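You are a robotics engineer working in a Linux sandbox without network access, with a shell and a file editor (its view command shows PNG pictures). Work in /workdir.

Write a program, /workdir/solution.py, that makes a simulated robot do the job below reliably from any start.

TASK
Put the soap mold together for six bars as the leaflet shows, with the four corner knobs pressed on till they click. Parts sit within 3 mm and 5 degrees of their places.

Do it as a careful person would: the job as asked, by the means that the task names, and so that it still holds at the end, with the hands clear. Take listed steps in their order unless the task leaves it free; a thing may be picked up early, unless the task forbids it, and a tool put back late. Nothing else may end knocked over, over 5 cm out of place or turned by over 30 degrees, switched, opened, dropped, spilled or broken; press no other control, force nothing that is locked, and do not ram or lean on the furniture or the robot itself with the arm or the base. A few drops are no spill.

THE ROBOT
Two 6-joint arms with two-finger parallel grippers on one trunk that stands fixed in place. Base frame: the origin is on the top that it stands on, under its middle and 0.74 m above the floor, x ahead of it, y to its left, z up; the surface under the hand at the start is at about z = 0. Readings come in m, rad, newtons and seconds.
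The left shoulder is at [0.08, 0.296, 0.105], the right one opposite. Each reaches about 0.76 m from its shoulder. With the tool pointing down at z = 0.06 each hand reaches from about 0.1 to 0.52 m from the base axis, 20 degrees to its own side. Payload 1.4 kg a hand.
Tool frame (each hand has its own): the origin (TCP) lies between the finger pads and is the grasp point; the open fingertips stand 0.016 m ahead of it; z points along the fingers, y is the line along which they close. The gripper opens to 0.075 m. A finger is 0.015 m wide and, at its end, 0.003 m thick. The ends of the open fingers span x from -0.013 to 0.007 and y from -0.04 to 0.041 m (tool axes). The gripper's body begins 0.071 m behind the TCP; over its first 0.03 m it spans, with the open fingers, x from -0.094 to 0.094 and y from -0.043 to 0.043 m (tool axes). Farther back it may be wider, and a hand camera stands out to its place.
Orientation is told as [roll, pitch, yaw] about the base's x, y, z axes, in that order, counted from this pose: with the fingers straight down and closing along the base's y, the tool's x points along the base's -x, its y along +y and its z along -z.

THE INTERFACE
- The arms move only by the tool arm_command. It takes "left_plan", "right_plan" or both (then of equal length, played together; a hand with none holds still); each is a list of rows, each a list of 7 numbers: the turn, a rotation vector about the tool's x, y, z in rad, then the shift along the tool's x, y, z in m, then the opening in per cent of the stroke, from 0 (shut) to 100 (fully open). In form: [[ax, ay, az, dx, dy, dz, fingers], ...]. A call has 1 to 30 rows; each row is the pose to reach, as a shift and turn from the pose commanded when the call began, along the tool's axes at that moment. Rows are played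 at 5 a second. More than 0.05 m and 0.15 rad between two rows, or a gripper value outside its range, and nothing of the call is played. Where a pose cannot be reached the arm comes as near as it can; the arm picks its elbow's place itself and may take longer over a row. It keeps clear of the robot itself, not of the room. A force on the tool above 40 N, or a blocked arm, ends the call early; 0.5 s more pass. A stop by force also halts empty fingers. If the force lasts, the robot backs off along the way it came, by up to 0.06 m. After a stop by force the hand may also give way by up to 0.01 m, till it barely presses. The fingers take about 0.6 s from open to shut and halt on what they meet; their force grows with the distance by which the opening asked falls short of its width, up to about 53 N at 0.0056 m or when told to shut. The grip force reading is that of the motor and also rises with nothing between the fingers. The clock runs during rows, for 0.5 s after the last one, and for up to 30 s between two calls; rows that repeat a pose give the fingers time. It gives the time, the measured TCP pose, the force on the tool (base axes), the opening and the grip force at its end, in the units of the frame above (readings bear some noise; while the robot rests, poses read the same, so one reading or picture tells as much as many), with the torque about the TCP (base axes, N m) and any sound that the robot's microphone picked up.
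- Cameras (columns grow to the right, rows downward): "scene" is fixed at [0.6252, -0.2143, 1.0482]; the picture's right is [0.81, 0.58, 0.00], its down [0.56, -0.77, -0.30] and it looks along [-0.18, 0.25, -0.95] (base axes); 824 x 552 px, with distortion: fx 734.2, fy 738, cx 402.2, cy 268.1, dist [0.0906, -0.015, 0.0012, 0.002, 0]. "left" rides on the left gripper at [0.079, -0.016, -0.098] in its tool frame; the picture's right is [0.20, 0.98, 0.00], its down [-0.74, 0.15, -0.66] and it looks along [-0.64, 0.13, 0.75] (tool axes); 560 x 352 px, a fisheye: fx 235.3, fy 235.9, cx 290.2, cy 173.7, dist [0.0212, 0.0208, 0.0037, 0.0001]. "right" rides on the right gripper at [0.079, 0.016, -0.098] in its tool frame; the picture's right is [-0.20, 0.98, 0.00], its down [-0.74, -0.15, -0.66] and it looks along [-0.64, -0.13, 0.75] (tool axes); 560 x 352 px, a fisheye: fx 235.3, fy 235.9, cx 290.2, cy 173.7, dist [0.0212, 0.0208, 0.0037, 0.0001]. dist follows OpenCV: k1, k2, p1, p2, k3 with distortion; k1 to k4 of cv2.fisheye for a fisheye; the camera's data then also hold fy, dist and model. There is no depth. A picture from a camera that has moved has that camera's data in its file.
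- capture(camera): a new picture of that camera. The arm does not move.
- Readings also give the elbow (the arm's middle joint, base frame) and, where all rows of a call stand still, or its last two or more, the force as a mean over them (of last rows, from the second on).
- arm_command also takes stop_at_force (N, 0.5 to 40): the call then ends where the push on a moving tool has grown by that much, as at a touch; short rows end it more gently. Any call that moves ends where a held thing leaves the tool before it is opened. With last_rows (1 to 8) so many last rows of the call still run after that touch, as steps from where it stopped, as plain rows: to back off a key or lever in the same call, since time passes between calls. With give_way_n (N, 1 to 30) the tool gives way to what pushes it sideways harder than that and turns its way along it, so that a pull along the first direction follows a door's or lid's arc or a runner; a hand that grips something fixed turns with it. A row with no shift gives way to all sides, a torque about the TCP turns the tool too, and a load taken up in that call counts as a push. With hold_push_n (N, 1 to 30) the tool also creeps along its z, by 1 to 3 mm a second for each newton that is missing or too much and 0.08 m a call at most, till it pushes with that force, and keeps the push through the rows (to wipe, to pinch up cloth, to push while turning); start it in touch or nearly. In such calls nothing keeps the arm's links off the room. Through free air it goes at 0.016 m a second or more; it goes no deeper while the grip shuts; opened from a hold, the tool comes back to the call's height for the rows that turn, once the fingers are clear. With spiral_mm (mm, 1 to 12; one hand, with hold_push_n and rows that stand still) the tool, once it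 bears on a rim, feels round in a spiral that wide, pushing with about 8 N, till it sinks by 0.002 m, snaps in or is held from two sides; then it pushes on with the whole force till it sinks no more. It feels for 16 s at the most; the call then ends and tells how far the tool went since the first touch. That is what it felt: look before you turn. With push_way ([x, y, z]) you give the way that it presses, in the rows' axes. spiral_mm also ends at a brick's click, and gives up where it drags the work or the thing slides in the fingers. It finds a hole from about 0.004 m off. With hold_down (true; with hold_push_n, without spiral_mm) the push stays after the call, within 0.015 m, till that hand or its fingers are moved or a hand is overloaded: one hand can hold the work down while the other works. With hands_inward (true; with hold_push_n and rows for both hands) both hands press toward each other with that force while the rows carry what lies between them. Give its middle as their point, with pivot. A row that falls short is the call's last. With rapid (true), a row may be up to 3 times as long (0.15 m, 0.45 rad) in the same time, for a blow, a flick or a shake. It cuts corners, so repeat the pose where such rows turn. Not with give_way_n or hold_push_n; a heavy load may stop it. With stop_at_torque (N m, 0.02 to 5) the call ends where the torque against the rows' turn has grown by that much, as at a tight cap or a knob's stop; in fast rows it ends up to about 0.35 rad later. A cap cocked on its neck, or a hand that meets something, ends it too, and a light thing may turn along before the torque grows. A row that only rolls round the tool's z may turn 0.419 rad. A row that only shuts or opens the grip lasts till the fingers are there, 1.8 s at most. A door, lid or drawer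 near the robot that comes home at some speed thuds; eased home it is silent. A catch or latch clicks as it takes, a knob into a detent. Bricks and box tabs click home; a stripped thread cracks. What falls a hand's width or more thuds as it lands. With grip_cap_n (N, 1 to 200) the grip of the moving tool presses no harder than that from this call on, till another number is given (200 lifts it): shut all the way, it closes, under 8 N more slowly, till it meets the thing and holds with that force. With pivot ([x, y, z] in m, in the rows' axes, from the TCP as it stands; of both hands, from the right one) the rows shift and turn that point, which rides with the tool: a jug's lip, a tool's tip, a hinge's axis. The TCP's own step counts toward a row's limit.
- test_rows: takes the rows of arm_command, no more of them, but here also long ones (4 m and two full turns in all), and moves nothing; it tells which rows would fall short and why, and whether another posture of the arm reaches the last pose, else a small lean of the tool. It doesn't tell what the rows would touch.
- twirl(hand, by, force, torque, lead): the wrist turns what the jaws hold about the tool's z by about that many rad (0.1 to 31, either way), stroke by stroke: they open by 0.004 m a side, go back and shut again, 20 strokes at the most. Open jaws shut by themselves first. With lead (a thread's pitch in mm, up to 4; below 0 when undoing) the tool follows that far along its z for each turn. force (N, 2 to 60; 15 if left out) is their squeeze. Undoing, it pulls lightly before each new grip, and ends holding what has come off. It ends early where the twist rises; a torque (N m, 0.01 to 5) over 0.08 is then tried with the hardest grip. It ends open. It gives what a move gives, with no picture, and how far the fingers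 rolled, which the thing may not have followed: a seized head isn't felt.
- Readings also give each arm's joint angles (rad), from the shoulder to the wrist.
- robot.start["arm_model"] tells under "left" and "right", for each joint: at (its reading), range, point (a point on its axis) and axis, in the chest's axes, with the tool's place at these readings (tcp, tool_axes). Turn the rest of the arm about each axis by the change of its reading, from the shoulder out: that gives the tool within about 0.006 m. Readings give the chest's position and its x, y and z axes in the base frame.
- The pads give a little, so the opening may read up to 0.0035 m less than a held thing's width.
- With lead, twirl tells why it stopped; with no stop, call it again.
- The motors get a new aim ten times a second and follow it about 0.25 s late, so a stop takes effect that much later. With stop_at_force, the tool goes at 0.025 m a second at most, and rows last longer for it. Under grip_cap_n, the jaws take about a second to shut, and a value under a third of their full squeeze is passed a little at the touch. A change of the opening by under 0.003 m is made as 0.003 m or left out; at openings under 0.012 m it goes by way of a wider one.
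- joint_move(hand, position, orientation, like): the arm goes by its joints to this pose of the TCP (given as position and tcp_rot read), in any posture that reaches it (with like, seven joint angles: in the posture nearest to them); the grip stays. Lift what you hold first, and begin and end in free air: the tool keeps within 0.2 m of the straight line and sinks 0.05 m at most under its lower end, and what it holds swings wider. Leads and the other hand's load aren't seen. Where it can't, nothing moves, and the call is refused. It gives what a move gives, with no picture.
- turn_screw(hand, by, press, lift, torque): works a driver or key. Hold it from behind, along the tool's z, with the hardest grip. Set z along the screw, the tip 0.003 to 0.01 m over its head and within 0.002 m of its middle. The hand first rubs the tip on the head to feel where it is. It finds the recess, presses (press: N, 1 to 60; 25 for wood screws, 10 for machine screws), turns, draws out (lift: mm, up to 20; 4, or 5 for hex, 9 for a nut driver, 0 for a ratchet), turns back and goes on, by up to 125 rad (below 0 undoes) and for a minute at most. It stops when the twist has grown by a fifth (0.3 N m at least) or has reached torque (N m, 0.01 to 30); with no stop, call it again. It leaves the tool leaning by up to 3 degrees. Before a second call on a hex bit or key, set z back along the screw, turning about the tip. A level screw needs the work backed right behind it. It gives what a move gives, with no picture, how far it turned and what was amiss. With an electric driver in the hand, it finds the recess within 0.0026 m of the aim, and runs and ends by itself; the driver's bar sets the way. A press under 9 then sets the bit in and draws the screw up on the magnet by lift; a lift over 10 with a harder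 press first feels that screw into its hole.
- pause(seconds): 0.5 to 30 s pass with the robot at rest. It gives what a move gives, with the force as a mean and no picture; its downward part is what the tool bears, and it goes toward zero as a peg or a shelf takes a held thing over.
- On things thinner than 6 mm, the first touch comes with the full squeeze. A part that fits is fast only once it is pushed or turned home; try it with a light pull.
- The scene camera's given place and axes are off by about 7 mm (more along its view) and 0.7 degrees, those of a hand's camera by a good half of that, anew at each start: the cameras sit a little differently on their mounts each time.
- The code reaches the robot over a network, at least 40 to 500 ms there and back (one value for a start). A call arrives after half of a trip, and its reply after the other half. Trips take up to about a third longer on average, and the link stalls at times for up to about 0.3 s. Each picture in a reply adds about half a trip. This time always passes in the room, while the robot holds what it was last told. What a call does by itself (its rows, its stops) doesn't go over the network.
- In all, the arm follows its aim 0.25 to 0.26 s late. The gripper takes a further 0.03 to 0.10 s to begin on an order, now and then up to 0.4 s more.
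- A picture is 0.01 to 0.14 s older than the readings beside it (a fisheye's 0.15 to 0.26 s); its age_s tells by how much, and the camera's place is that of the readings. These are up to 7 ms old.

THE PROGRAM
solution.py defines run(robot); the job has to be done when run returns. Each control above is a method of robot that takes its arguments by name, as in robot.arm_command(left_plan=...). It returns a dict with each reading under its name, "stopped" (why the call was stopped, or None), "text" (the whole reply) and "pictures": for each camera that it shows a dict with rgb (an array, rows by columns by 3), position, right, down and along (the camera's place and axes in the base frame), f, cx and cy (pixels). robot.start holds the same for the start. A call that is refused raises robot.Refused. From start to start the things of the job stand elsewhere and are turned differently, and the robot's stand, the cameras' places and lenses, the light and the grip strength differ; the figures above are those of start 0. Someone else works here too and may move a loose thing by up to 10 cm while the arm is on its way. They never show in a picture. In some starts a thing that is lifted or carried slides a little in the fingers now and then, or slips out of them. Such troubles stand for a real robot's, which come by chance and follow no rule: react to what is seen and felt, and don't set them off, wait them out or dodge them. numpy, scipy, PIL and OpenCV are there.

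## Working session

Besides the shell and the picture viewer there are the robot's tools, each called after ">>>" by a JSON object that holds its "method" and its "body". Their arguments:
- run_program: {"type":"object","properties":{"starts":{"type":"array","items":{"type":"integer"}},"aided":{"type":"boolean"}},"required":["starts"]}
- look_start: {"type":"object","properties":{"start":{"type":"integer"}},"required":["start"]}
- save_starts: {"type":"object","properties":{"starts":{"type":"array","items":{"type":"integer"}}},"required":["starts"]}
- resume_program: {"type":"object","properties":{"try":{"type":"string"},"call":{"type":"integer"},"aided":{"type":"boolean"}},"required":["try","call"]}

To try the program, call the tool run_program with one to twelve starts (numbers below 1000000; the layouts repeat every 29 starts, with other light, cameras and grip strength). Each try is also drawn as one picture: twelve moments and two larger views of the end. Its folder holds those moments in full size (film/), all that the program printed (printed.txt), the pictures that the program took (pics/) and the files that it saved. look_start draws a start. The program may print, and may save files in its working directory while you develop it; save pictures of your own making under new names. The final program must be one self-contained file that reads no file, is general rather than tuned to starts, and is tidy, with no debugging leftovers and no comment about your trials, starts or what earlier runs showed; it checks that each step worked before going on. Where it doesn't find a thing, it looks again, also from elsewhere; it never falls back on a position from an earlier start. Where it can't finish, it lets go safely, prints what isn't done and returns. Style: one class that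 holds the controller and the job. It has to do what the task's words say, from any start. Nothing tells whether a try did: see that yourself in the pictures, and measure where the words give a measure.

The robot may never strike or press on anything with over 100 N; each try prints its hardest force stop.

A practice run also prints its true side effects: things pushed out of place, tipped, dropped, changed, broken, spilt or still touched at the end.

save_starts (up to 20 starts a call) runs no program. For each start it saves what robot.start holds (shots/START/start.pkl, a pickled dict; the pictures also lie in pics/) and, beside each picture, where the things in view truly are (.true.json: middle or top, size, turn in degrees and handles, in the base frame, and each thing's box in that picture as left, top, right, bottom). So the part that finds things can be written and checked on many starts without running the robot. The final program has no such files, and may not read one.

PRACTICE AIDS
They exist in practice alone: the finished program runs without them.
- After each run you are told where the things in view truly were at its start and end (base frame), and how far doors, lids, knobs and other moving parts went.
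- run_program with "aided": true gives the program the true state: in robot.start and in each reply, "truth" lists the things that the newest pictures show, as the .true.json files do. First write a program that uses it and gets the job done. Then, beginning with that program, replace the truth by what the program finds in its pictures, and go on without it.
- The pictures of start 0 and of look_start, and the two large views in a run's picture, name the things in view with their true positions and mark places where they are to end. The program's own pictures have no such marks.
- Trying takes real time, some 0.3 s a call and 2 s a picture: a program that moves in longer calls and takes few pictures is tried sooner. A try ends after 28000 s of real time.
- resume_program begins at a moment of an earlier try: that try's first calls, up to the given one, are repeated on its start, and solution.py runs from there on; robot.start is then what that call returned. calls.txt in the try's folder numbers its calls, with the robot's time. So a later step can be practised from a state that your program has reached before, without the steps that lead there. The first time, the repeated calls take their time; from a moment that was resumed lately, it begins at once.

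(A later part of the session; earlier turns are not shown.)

View /tmp/v.jpg

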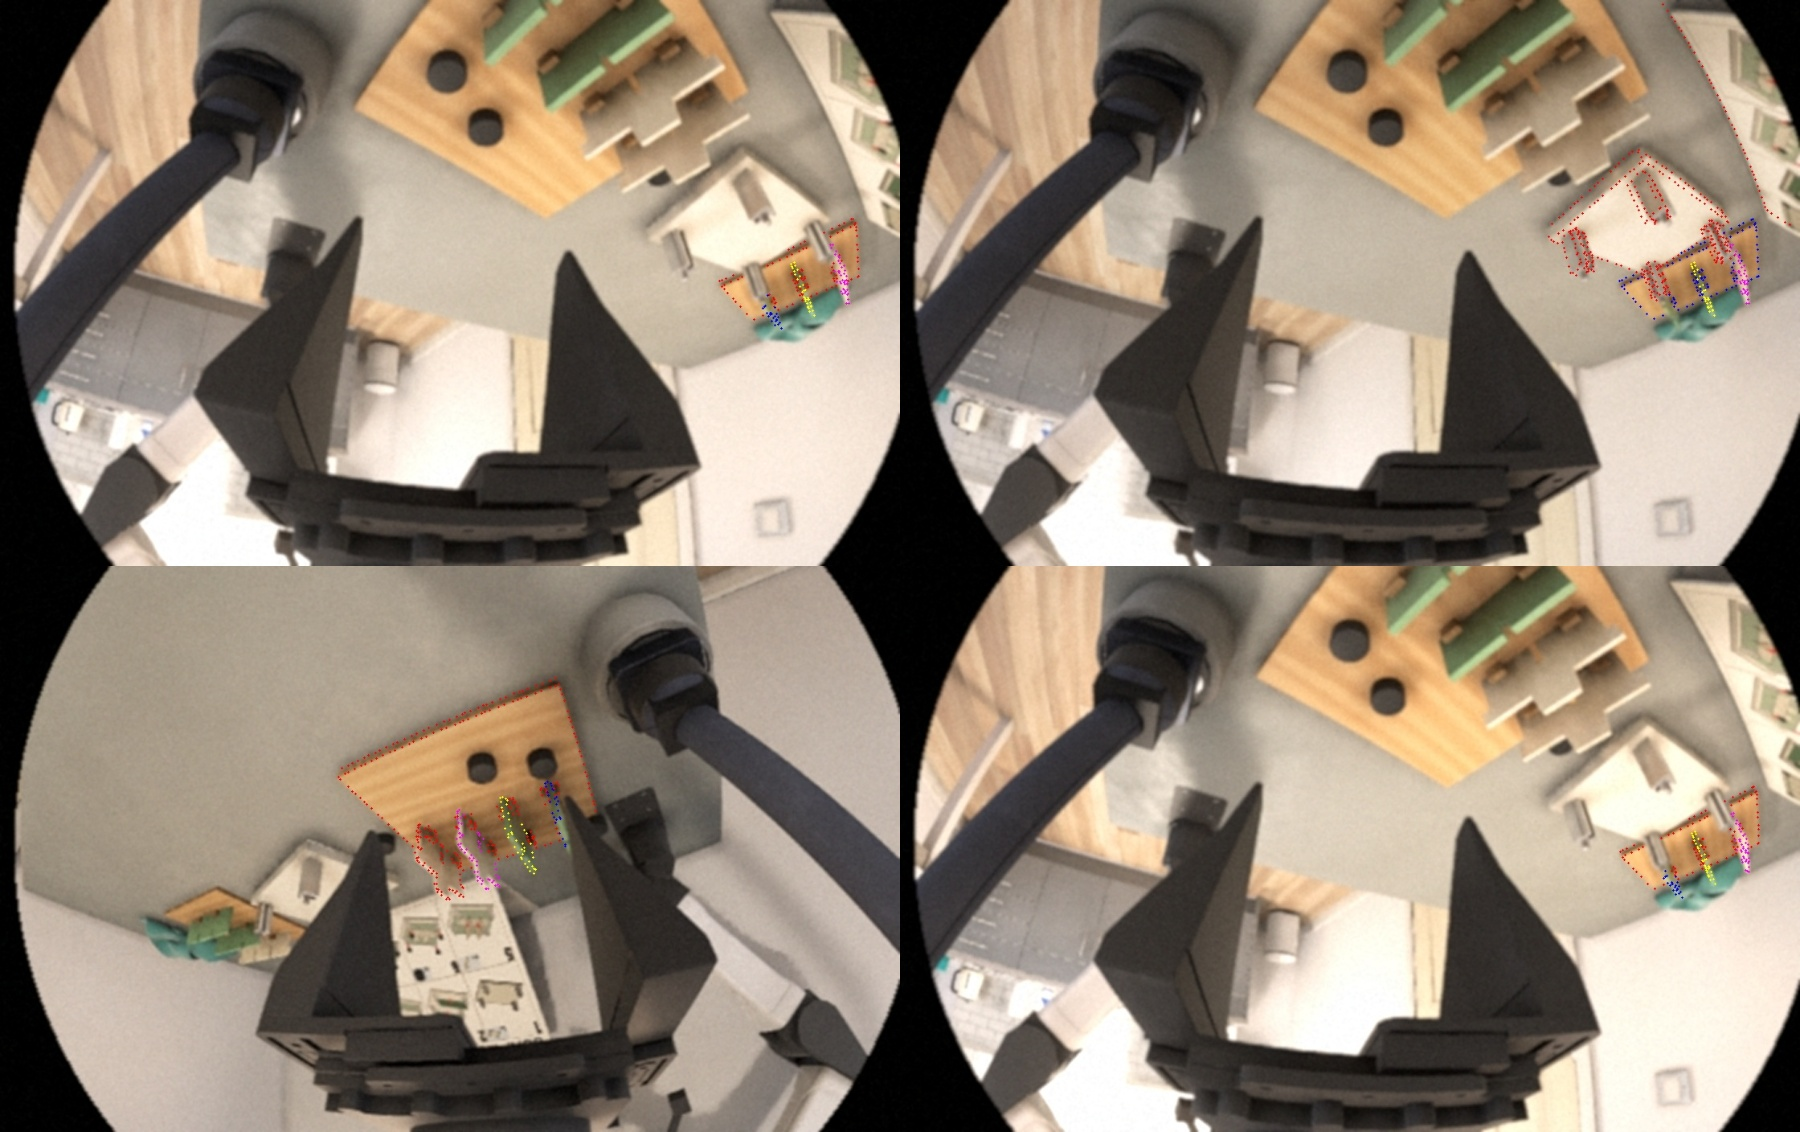

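```bash
cd /workdir; sed -n 178,222p runs/037_start439/log.txt | cut -c1-240; ls runs/037_start439 | grep '^m' | head
```

```text
   down 0 [-0.4 -0.4  0.1  0.6 -0.9 16. ]
   down 0 [-0.2 -0.3  0.   0.3 -1.1  9.3]
   down 0 [-0.3 -0.4  0.   0.7 -1.1  2.8]
   down 0 [-0.3 -0.4  0.   0.7 -0.8  1.1]
  #211 t=446 right camera: short_wall_1=0.79/66 base=0.74/282 long_wall_0=0.86/163 long_wall_1=0.82/140 short_wall_0=0.84/64
   end short wall 1 [ 0.1  0.3  0.1  0.  -0.4 -0.1]
> survey #211 t=446 []
  #213 t=450 scene: base=0.71/343 long_wall_0=0.91/80 long_wall_1=0.92/77 short_wall_0=0.88/54 short_wall_1=0.90/60
  #213 t=450 scene: long_board=0.83/367 long_divider_2=0.49/109
  #213 t=450 scene: short_board=0.82/267 cross_divider_2=0.87/73 cross_divider_3=0.84/78
  #213 t=450 scene: leaflet=0.99/204
   at base [ 0.395 -0.177] 146 | long board [0.601 0.074] -1 | short board [0.209 0.09 ] -7 knobs 4
> fit_plate #213 t=450 ['left', 'long divider 2', 0.034]
> reach_for #213 t=450 ['left', 'long divider 2', 0.034, 0.055]
  #215 t=457 left camera: long_divider_2=0.53/109 long_board=0.72/370
  look failed ('long divider 2',)
!! mishap the long divider 2 is not where it was expected
    ~~~~~~~~~^^^^^^^^^^^^           ~~~~~~~~~~^^^^^^^^^^^^^^^^^^^^^^^^^^^
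> withdraw #219 t=461 ['left']
> withdraw #225 t=471 ['right']
> survey #225 t=471 []
  #227 t=476 scene: base=0.71/343 long_wall_0=0.92/80 long_wall_1=0.93/77 short_wall_0=0.89/54 short_wall_1=0.90/61
  #227 t=476 scene: long_board=0.84/391
  #227 t=476 scene: short_board=0.82/267 cross_divider_2=0.87/73 cross_divider_3=0.86/78
  #227 t=476 scene: leaflet=0.99/204
> find_plate #227 t=476 ['long divider 2']
  #229 t=487 left camera: long_board=0.77/258
   found long divider 2 0 0 [0.608 0.149 0.037] [ 0.396 -0.177  0.047] 0
!! mishap the long divider 2 cannot be found
    self.find_plate(picture, name)    r = f(self, *a, **k)
> withdraw #231 t=487 ['left']
> withdraw #231 t=487 ['right']
> survey #231 t=487 []
  #233 t=498 scene: base=0.71/344 long_wall_0=0.92/80 long_wall_1=0.93/77 short_wall_0=0.89/54 short_wall_1=0.89/61
  #233 t=498 scene: long_board=0.84/391
  #233 t=498 scene: short_board=0.82/268 cross_divider_2=0.87/73 cross_divider_3=0.86/78
  #233 t=498 scene: leaflet=0.99/204
> find_plate #233 t=498 ['long divider 2']
  #235 t=508 left camera: long_board=0.79/233
   found long divider 2 0 0 [0.607 0.149 0.037] [ 0.396 -0.177  0.047] 0
!! mishap the long divider 2 cannot be found
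    self.find_plate(picture, name)    r = f(self, *a, **k)
> withdraw #237 t=508 ['left']
> withdraw #237 t=508 ['right']
> survey #237 t=508 []
m218_scene.jpg
m219_left.jpg
m230_scene.jpg
m231_left.jpg
m236_scene.jpg
m237_left.jpg
m243_scene.jpg
m244_right.jpg
m253_scene.jpg
m258_scene.jpg
```

```bash
cd /workdir; grep -n "long_divider_2" runs/037_start439/log.txt | cut -c1-200 | head -50; python3 - <<'EOF'
import cv2,numpy as np
d='/workdir/runs/037_start439/'
ims=[cv2.resize(cv2.imread(d+f),(900,566)) for f in ('m218_scene.jpg','m219_left.jpg','o215.jpg','o229.jpg')]
cv2.imwrite('/tmp/v.jpg',np.vstack([np.hstack(ims[:2]),np.hstack(ims[2:])]))
EOF
```

```text
6:  #8 t=12 scene: long_board=0.84/352 long_wall_0=0.91/121 long_wall_1=0.87/122 long_divider_2=0.86/137
18:  #24 t=64 scene: long_board=0.84/349 long_wall_0=0.91/121 long_wall_1=0.88/122 long_divider_2=0.84/137
24:  #26 t=76 right camera: base=0.81/404 long_board=0.77/83 long_wall_1=0.70/41 long_divider_2=0.66/54 short_board=0.78/127 cross_divider_3=0.77/115
30:  #37 t=98 scene: long_board=0.84/351 long_wall_0=0.91/121 long_wall_1=0.87/122 long_divider_2=0.85/136
36:  #40 t=109 left camera: long_divider_2=0.69/140 long_board=0.74/208 long_wall_0=0.84/140 long_wall_1=0.86/132
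37:  #42 t=112 left camera: long_divider_2=0.66/125 long_board=0.81/312 long_wall_0=0.87/137 long_wall_1=0.85/129
40:  #49 t=124 left camera: long_divider_2=0.80/48
43:  #51 t=127 left camera: long_divider_2=0.77/52
46:  #53 t=131 left camera: long_divider_2=0.80/52
50:  #55 t=134 left camera: long_divider_2=0.68/38
53:  #57 t=138 left camera: long_divider_2=0.57/44
56:  #59 t=141 left camera: long_divider_2=0.59/44
61:  #65 t=155 scene: long_board=0.86/307 long_wall_0=0.94/98 long_wall_1=0.93/103 long_divider_2=0.36/113
67:  #67 t=163 left camera: long_wall_1=0.84/137 long_board=0.64/212 long_wall_0=0.86/121 long_divider_2=0.33/157
68:  #69 t=166 left camera: long_wall_1=0.82/156 long_board=0.59/256 long_wall_0=0.89/146 long_divider_2=0.27/186
95:  #106 t=239 scene: long_board=0.84/335 long_wall_0=0.93/100 long_divider_2=0.35/113
101:  #108 t=246 left camera: long_wall_0=0.79/124 long_board=0.64/236 long_divider_2=0.16/169
102:  #110 t=249 left camera: long_wall_0=0.78/142 long_board=0.63/271 long_divider_2=0.40/203
129:  #147 t=323 scene: long_board=0.83/364 long_divider_2=0.43/112
135:  #149 t=331 right camera: short_wall_0=0.82/107 short_board=0.71/232 short_wall_1=0.89/118 cross_divider_2=0.77/162 cross_divider_3=0.67/117 long_board=0.52/70 long_divider_2=0.28/68
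158:  #180 t=387 scene: long_board=0.83/364 long_divider_2=0.47/113
164:  #182 t=396 right camera: short_wall_1=0.82/119 short_board=0.71/338 cross_divider_2=0.80/149 cross_divider_3=0.75/160 long_board=0.58/102 long_divider_2=0.25/75
186:  #213 t=450 scene: long_board=0.83/367 long_divider_2=0.49/109
192:  #215 t=457 left camera: long_divider_2=0.53/109 long_board=0.72/370
```

View /tmp/v.jpg

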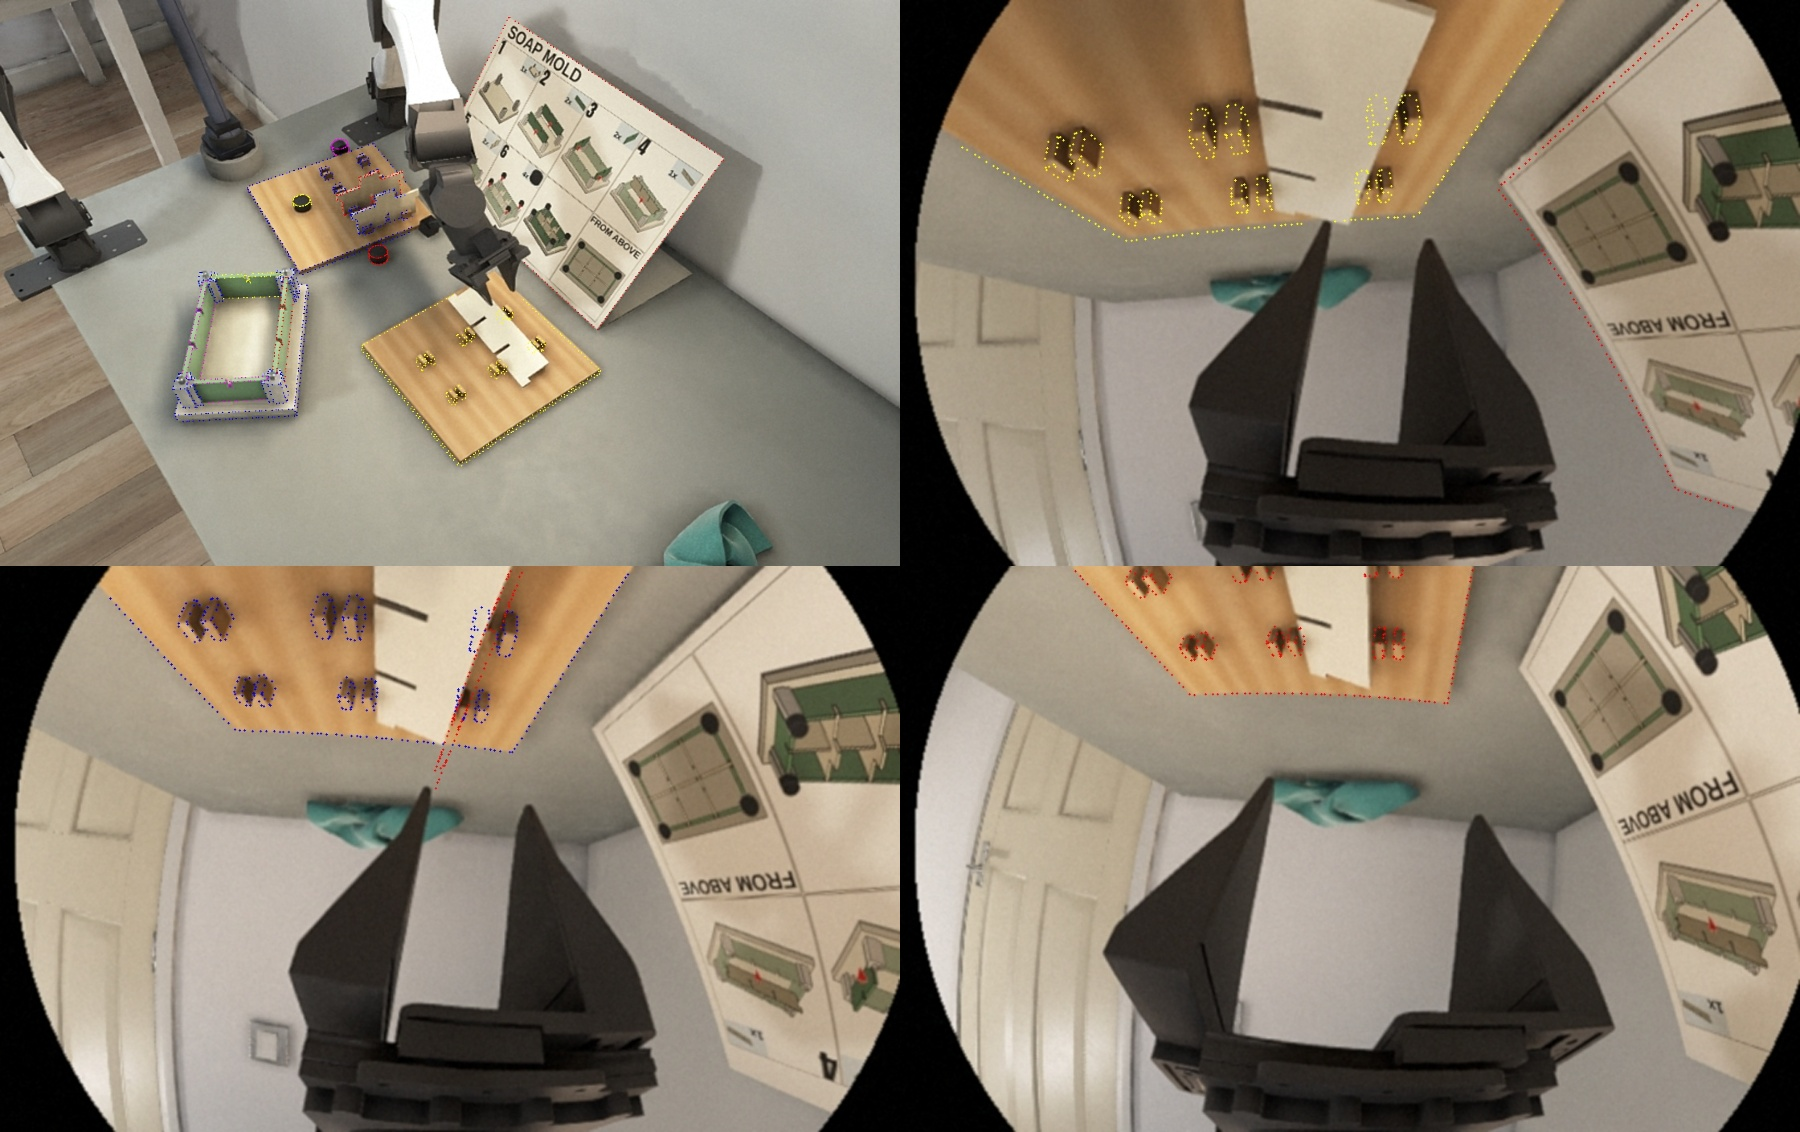

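```bash
cd /workdir; sed -n 33,62p runs/037_start439/log.txt | cut -c1-240; sed -n 44,68p runs/037_start439/trace.txt | cut -c1-260; python3 - <<'EOF'
import cv2,numpy as np
d='/workdir/runs/037_start439/'
ims=[cv2.resize(cv2.imread(d+f'o{n:03d}.jpg'),(600,377)) for n in (42,49,51,53,55,57,59,65,67)]
cv2.imwrite('/tmp/v.jpg',np.vstack([np.hstack(ims[i:i+3]) for i in (0,3,6)]))
EOF
```

```text
   at base [ 0.389 -0.182] 145 | long board [0.775 0.092] -0 | short board [0.205 0.086] -8 knobs 4
> pull_board #37 t=98 ['left']
> reach_for #37 t=98 ['left', 'long divider 2', 0.04, 0.035]
  #40 t=109 left camera: long_divider_2=0.69/140 long_board=0.74/208 long_wall_0=0.84/140 long_wall_1=0.86/132
  #42 t=112 left camera: long_divider_2=0.66/125 long_board=0.81/312 long_wall_0=0.87/137 long_wall_1=0.85/129
     reach miss [ 0.   0.6 -1.8]
   pull [0.597 0.067] 0 from [0.775 0.091] 0
  #49 t=124 left camera: long_divider_2=0.80/48
  #49 t=124 left camera: long_board=0.77/380 long_wall_0=0.89/115 long_wall_1=0.85/103
     drag 11.0 [-28.   1.  -0.] [-4. -4. -0.] [ 5.7 -1.1 -0.2 -1.8  0.5  2.3] x -2 [  0.2  -0.    4.1 753.7  92.7  -0. ] [-6.2, 2.7, 1.1]
  #51 t=127 left camera: long_divider_2=0.77/52
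  #51 t=127 left camera: long_board=0.77/381 long_wall_0=0.89/115 long_wall_1=0.84/103
     drag 11.0 [-30. -11.   0.] [-6. -1. -0.] [ 5.8 -1.5 -0.2  0.2  0.4  2.8] x -1 [  0.1   0.1  -0.9 716.7  81.8   0. ] [4.0, -0.5, 3.3]
  #53 t=131 left camera: long_divider_2=0.80/52
  #53 t=131 left camera: long_board=0.78/381 long_wall_0=0.90/115 long_wall_1=0.86/103
     drag 11.0 [-31.  -5.   0.] [-8. -0. -0.] [ 6.  -1.6 -0.1  0.1  0.5  3. ] x -1 [  0.1   0.    3.9 691.4  77.1   0. ] [4.0, 0.8, 2.8]
     slip [np.float64(0.6), np.float64(1.0), np.float64(-1.5)] [-1.  -1.8  1.3  1.4 -0.4 -0.7]
  #55 t=134 left camera: long_divider_2=0.68/38
  #55 t=134 left camera: long_board=0.59/351 long_wall_0=0.92/100 long_wall_1=0.84/90
     drag 11.0 [-42.  -9.  -0.] [-4.  3. -0.] [  4.9  -1.6   0.3 -14.6   1.7 -10.7] x -16 [  0.3   0.1  -0.7 657.5  66.6   0. ] [4.1, -0.7, 2.0]
  #57 t=138 left camera: long_divider_2=0.57/44
  #57 t=138 left camera: long_board=0.63/352 long_wall_0=0.88/110 long_wall_1=0.82/89
     drag 13.0 [-29.  -6.   0.] [-8.  6. -0.] [  4.7  -1.1   0.7   1.7   1.9 -10.8] x -14 [  2.1   0.3   2.8 630.9  63.    0.2] [4.0, -0.9, 1.0]
  #59 t=141 left camera: long_divider_2=0.59/44
  #59 t=141 left camera: long_board=0.62/351 long_wall_0=0.91/100 long_wall_1=0.85/90
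     drag 13.0 [-32.   3.   0.] [-7.  7. -0.] [  4.5  -1.1   0.5   1.2   1.6 -10.9] x -13 [  2.4   0.4   0.1 594.3  65.9   0.2] [3.5, -1.7, 0.0]
> survey #63 t=150 []
  #65 t=155 scene: base=0.72/436
  #65 t=155 scene: long_board=0.86/307 long_wall_0=0.94/98 long_wall_1=0.93/103 long_divider_2=0.36/113
  #65 t=155 scene: short_board=0.81/220 short_wall_0=0.95/51 short_wall_1=0.89/52 cross_divider_2=0.87/72 cross_divider_3=0.87/78
64 155.0 left [0.2527, 0.2594, 0.3597] [-0.003, -0.936, -0.203] [0.6, 0.3, -2.2] 0.0301
66 163.4 left [0.5488, 0.07, 0.1148] [-0.037, -0.714, 0.028] [-1.8, 1.9, -0.8] 0.034
68 166.3 left [0.5512, 0.0736, 0.0878] [-0.045, -0.708, 0.038] [3.8, -3.0, 2.7] 0.034
70 169.2 left [0.5511, 0.0736, 0.0623] [-0.047, -0.705, 0.04] [-0.7, -0.4, 0.9] 0.034
71 170.4 left [0.5516, 0.0728, 0.0516] [-0.049, -0.689, 0.04] [-7.0, 3.3, -0.1] 0.034
72 171.6 left [0.5526, 0.0715, 0.0525] [-0.052, -0.698, 0.042] [0.0, 0.5, -0.6] 0.034
73 172.9 left [0.5519, 0.0725, 0.0516] [-0.051, -0.695, 0.042] [1.8, -0.2, -0.2] 0.034
74 174.7 left [0.5521, 0.073, 0.0497] [-0.052, -0.696, 0.042] [1.9, -0.9, 0.2] 0.0053
75 175.9 left [0.552, 0.0728, 0.0495] [-0.052, -0.695, 0.042] [0.1, -0.1, 0.6] 0.0053
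76 178.0 left [0.5495, 0.0727, 0.0653] [-0.045, -0.677, 0.035] [-0.1, 0.1, -2.0] 0.0053
77 179.8 left [0.5479, 0.0743, 0.1173] [-0.038, -0.665, 0.03] [-1.8, 0.2, -1.5] 0.0053
79 185.3 left [0.3824, -0.1077, 0.1557] [-0.042, -0.702, -0.537] [-5.0, 9.1, -5.1] 0.0053
81 188.2 left [0.3819, -0.107, 0.1221] [-0.046, -0.693, -0.541] [-1.1, 2.1, -1.9] 0.0053
82 189.5 left [0.3811, -0.1092, 0.1245] [-0.06, -0.707, -0.536] [0.6, -2.4, 0.2] 0.0053
84 191.8 left [0.3811, -0.1078, 0.1214] [-0.07, -0.71, -0.529] [0.2, -2.6, -0.2] 0.0053
85 193.0 left [0.3825, -0.1082, 0.1216] [-0.072, -0.714, -0.526] [-0.6, -0.7, 0.3] 0.0053
86 194.9 left [0.3841, -0.1085, 0.1152] [-0.079, -0.721, -0.52] [-0.2, -0.7, -0.9] 0.0053
87 196.6 left [0.3849, -0.1097, 0.1114] [-0.082, -0.726, -0.519] [-0.2, -0.3, 0.3] 0.0053
88 198.0 left [0.3844, -0.1098, 0.1101] [-0.084, -0.733, -0.517] [-1.3, 0.4, 0.9] 0.0053
89 204.8 left [0.382, -0.1085, 0.1] [-0.065, -0.691, -0.531] [6.1, -8.2, 1.4] 0.0053
90 205.8 left [0.382, -0.1083, 0.0993] [-0.065, -0.689, -0.529] [1.9, -2.7, 0.1] 0.0053
92 209.9 left [0.3825, -0.1099, 0.0888] [-0.075, -0.71, -0.524] [0.3, -1.8, 0.5] 0.0053
93 211.8 left [0.3827, -0.1094, 0.0816] [-0.077, -0.714, -0.522] [0.2, 0.2, 0.0] 0.0053
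94 213.5 left [0.3828, -0.1095, 0.0772] [-0.078, -0.718, -0.522] [0.5, 0.1, 0.7] 0.0053
95 214.9 left [0.3825, -0.1099, 0.0729] [-0.078, -0.718, -0.522] [0.0, 0.3, 0.6] 0.0053
```

View /tmp/v.jpg

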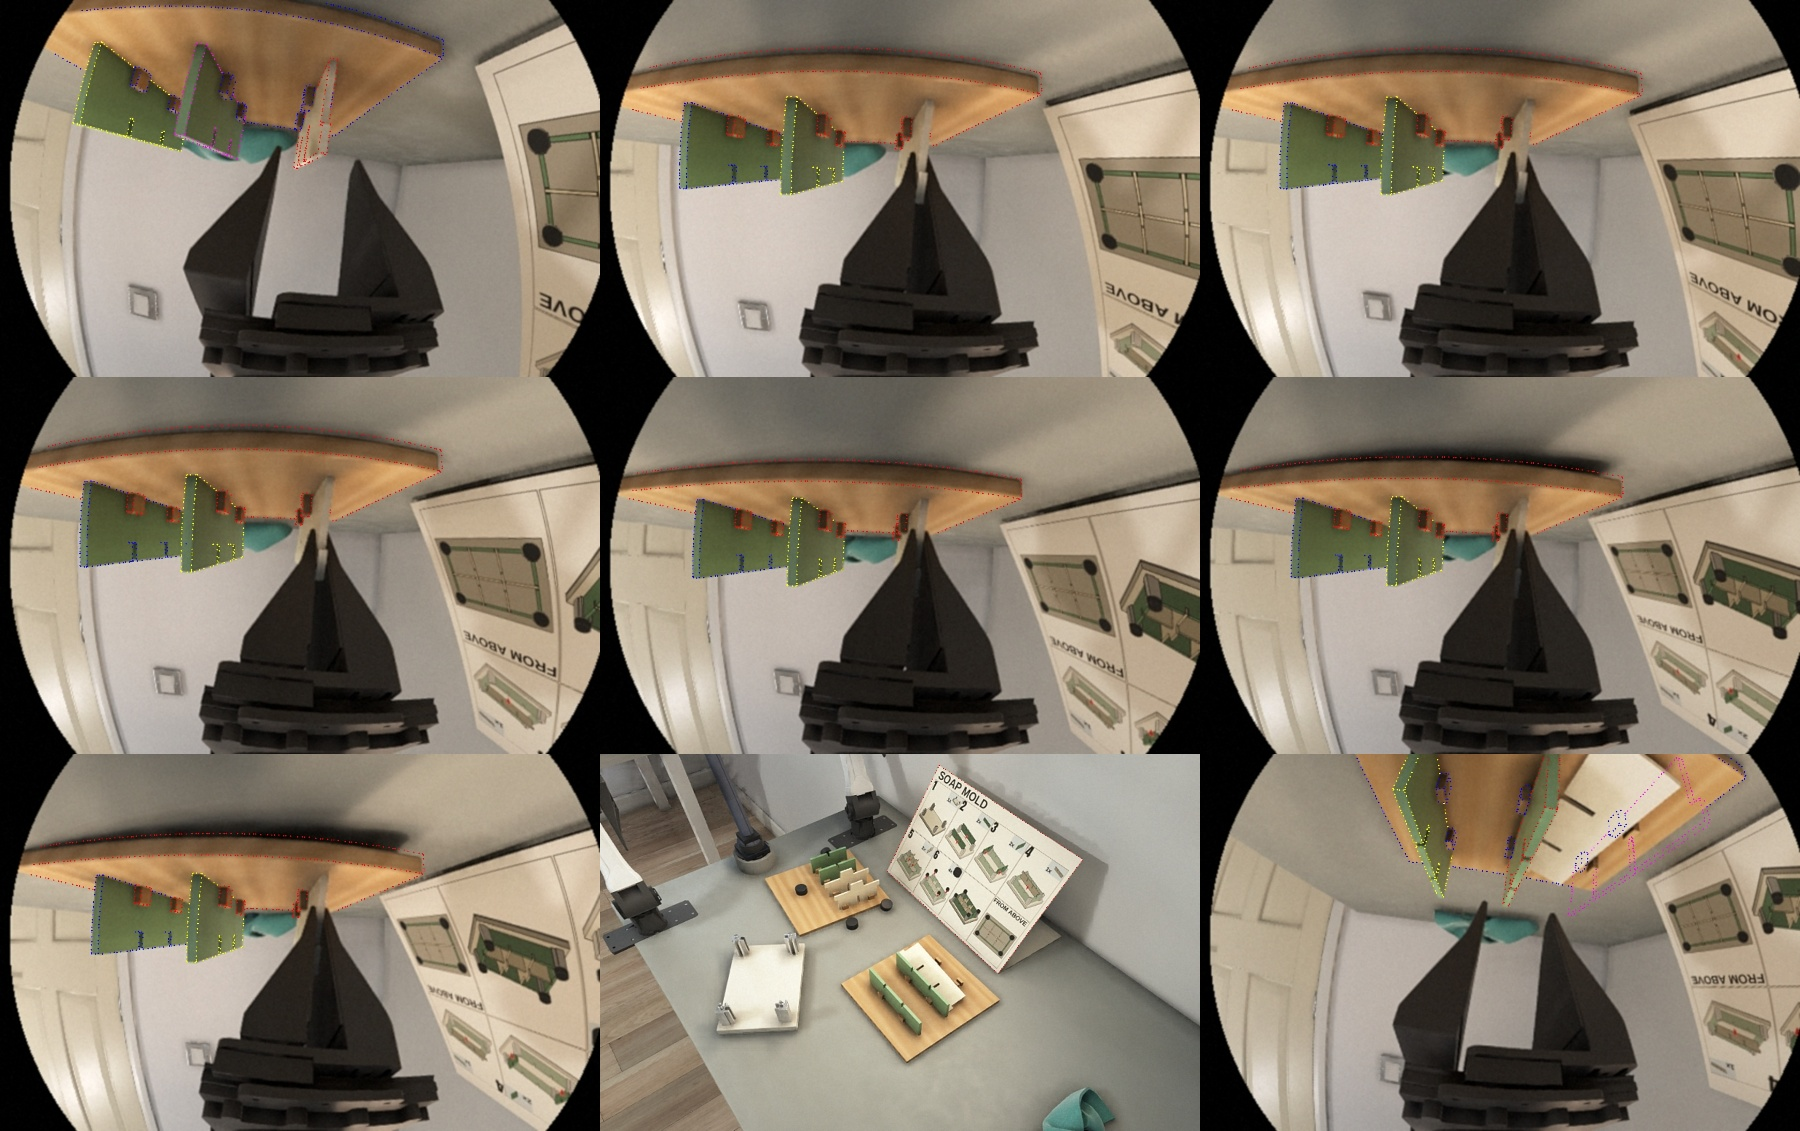

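```bash
cd /workdir/dev; cat hook.py | head -120; cat ed.py; cat build.sh; cat exr.py
```

```text
# ======== development hooks ========
import time as _time, traceback as _tb, pickle as _pk
np.set_printoptions(precision=3, suppress=True, linewidth=170)
cv2.setNumThreads(1)
_LOG = open('log.txt', 'w')
TRUTH = open('truth.txt', 'w')
TRACE = open('trace.txt', 'w')
def log(*a):
    print(*a, file=_LOG, flush=True)
def _overlay(m, pic, names, s=2):
    im = cv2.resize(np.uint8(pic.rgb[:, :, ::-1]), None, fx=s, fy=s, interpolation=cv2.INTER_CUBIC)
    for k, n in enumerate(names):
        p, st = m.outline(pic, n)
        if len(p):
            for u in m.imaged(pic, n, p, st).pixels:
                cv2.circle(im, (int((u[0] + .5) * s), int((u[1] + .5) * s)), 1,
                           [(0, 0, 255), (255, 0, 0), (0, 255, 255), (255, 0, 255)][k % 4], -1)
    return im
class _Rob:
    def __init__(s, r):
        s.r, s.start, s.Refused, s.n, s.truth = r, r.start, r.Refused, 0, r.start.get('truth')
    def __getattr__(s, k):
        f = getattr(s.r, k)
        def g(**kw):
            rep = f(**kw)
            s.n += 1
            if 'truth' in rep and k == 'capture':
                s.truth = rep['truth']
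                T = s.truth['things'] if isinstance(s.truth, dict) else s.truth
                print(s.n, kw['camera'], ' | '.join(f"{t['name']} {t.get('centre')} {t.get('yaw')} {t.get('tilt')}" for t in T), file=TRUTH, flush=True)
            if k == 'arm_command' and TRACE: print(s.n, round(rep['clock'], 1), *[x for h in SIDE if h + '_plan' in kw for x in (h, rep[h + '_position'], rep[h + '_tcp_rot'], rep[h + '_force'], rep[h + '_finger_gap'])], file=TRACE, flush=True)
            extra = [l for l in rep.get('text', '').split('\n') if any(w in l.lower() for w in ('sound', 'heard', 'click', 'thud', 'microph', 'short', 'slip'))]
            if extra or rep.get('stopped'): log(f'   #{s.n} {k}', rep.get('stopped'), extra)
            return rep
        return g
_Base = MoldAssembler
class MoldAssembler(_Base):
    count = 0
    def __init__(self, robot):
        _Base.__init__(self, _Rob(robot))
    def snap(self, camera):
        pic = _Base.snap(self, camera)
        pic.n = self.robot.n
        return pic
    def dump(self, tag):
        d = {k: v for k, v in self.__dict__.items() if k not in ('robot', 'orderly', 'rnd', 'troubles')}
        d['orderly'] = None
        d['frames'] = {k: Data(slot=f.slot, parent=f.parent, rest=f.rest, shape=next((('P', a) for a, b in PLATES.items() if b is f.shape), None) or next((('S', a) for a, b in SHAPES.items() if b is f.shape), None) or (('K', 0) if f.shape is KNOB else None)) for k, f in self.frames.items()}
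        _pk.dump(d, open(f'state_{tag}.pkl', 'wb'))
    def match(self, picture, names):
        if getattr(picture, 'dumped', 0) == 0 and DUMP:
            picture.dumped = 1
            self.dump(f'{picture.n:03d}')
            _pk.dump((picture.camera, picture.lens, names), open(f'pic_{picture.n:03d}.pkl', 'wb'))
        return _Base.match(self, picture, names)
    def learn(self, picture, names, fit=None):
        fit = fit or self.match(picture, names)
        good = _Base.learn(self, picture, names, fit)
        log(f'  #{picture.n} t={self.reading["clock"]:.0f} {picture.camera}:', ' '.join(f'{n.replace(" ", "_")}={fit.quality[n]:.2f}/{fit.counts[n]}' for n in names if fit.counts[n] > 7))
        cv2.imwrite(f'o{picture.n:03d}.jpg', _overlay(self, picture, names))
        return good
    def mishap_hook(self):
        log(''.join(_tb.format_exc().split('\n')[-8:-2:3]))
        for c in ('scene', 'left', 'right'):
            if c == 'scene' or abs(self.joints[c] - self.homes[c]).max() > 0.1:
                p = self.snap(c)
                cv2.imwrite(f'm{p.n:03d}_{c}.jpg', _overlay(self, p, self.things()))
        self.mishaps = getattr(self, 'mishaps', 0) + 1
        if self.mishaps > MAX_MISHAPS: raise SystemError('too many mishaps')
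    def look(self, hand, *needed, **kw):
        try:
            return _Base.look(self, hand, *needed, **kw)
        except RuntimeError:
            log('  look failed', needed)
            raise
def _traced(name):
    f = getattr(_Base, name)
    def g(self, *a, **k):
        t = _time.process_time()
        log(f'> {name} #{self.robot.n} t={self.reading["clock"]:.0f}', [x for x in a if isinstance(x, (str, int, float))])
        r = f(self, *a, **k)
        if name == 'survey':
            log('   at', ' | '.join(f'{n} {self.pose(n)[:2, 3]} {yaw_of(self.pose(n)) / DEG:.0f}' for n in list(SHAPES)[:3]), 'knobs', len(self.waiting('knob')))
        return r
    setattr(MoldAssembler, name, g)
for _n in ('survey', 'tow_base', 'pull_board', 'fit_plate', 'insert', 'reach_for', 'fit_knob', 'push_board', 'put_on', 'hand_over', 'set_aside', 'find_plate', 'lay_down', 'withdraw', 'inspect'):
    if hasattr(_Base, _n): _traced(_n)
DUMP = True
MAX_MISHAPS = 9
def run(robot):
    m = MoldAssembler(robot)
    try:
        m.run()
    except Exception:
        log(_tb.format_exc())
        print(_tb.format_exc().split('\n')[-2])
        for c in ('scene', 'left', 'right'):
            p = m.snap(c)
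            cv2.imwrite(f'fail_{c}.jpg', _overlay(m, p, m.things()))
    import resource; log('rss', resource.getrusage(0).ru_maxrss // 1024, 'calls', m.robot.n, 'clock', m.reading['clock'], 'cpu', _time.process_time())
def resumed(robot, run, n):
    """the assembler as it stood at picture call n of an earlier run"""
    m = MoldAssembler.__new__(MoldAssembler)
    m.__dict__.update(_pk.load(open(f'/workdir/runs/{run}/state_{n:03d}.pkl', 'rb')))
    for f in m.frames.values():
        f.shape = None if f.shape is None else {'P': PLATES, 'S': SHAPES, 'K': {0: KNOB}}[f.shape[0]][f.shape[1]]
    m.robot = _Rob(robot)
    m.robot.n = n
    return m
def true_of(m, word):
    T = m.robot.truth['things'] if isinstance(m.robot.truth, dict) else m.robot.truth
    return [(t['name'], t.get('centre'), t.get('yaw'), t.get('tilt')) for t in T if word in t['name']]
def sub(f, a, b):
    s=open(f).read(); assert s.count(a)==1,(f,a,s.count(a)); open(f,'w').write(s.replace(a,b))
def between(f, a, b, new):
    s=open(f).read(); i=s.index(a); j=s.index(b,i); open(f,'w').write(s[:i]+new+s[j:])
A,B,C,D=['/workdir/src/'+x for x in ('a_head.py','b_see.py','c_move.py','d_job.py')]
#!/bin/bash
cd /workdir
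if [ "$1" = final ]; then cat src/[a-e]_*.py | grep -v -E '^ *(if .*: )?log\(|self\.mishap_hook\(\)' > solution.py; else cat src/[a-e]_*.py dev/hook.py $1 > solution.py; fi
python3 -m py_compile solution.py && wc -l solution.py
def run(robot):
    m = resumed(robot, '034_start366', 537)
    m.orderly = None
    try:
        for picture in m.lookouts():
            m.spot_knobs(picture)
            log('lookout', picture.camera, picture.n, [m.pose(k)[:2, 3] for k in m.waiting('knob')])
            for k in m.waiting('knob'): m.frames[k].shape = None
        m.run()
    except BaseException:
        log(_tb.format_exc())
        print(_tb.format_exc().split('\n')[-2])
    log('clock', m.reading['clock'], 'cpu', _time.process_time())
```

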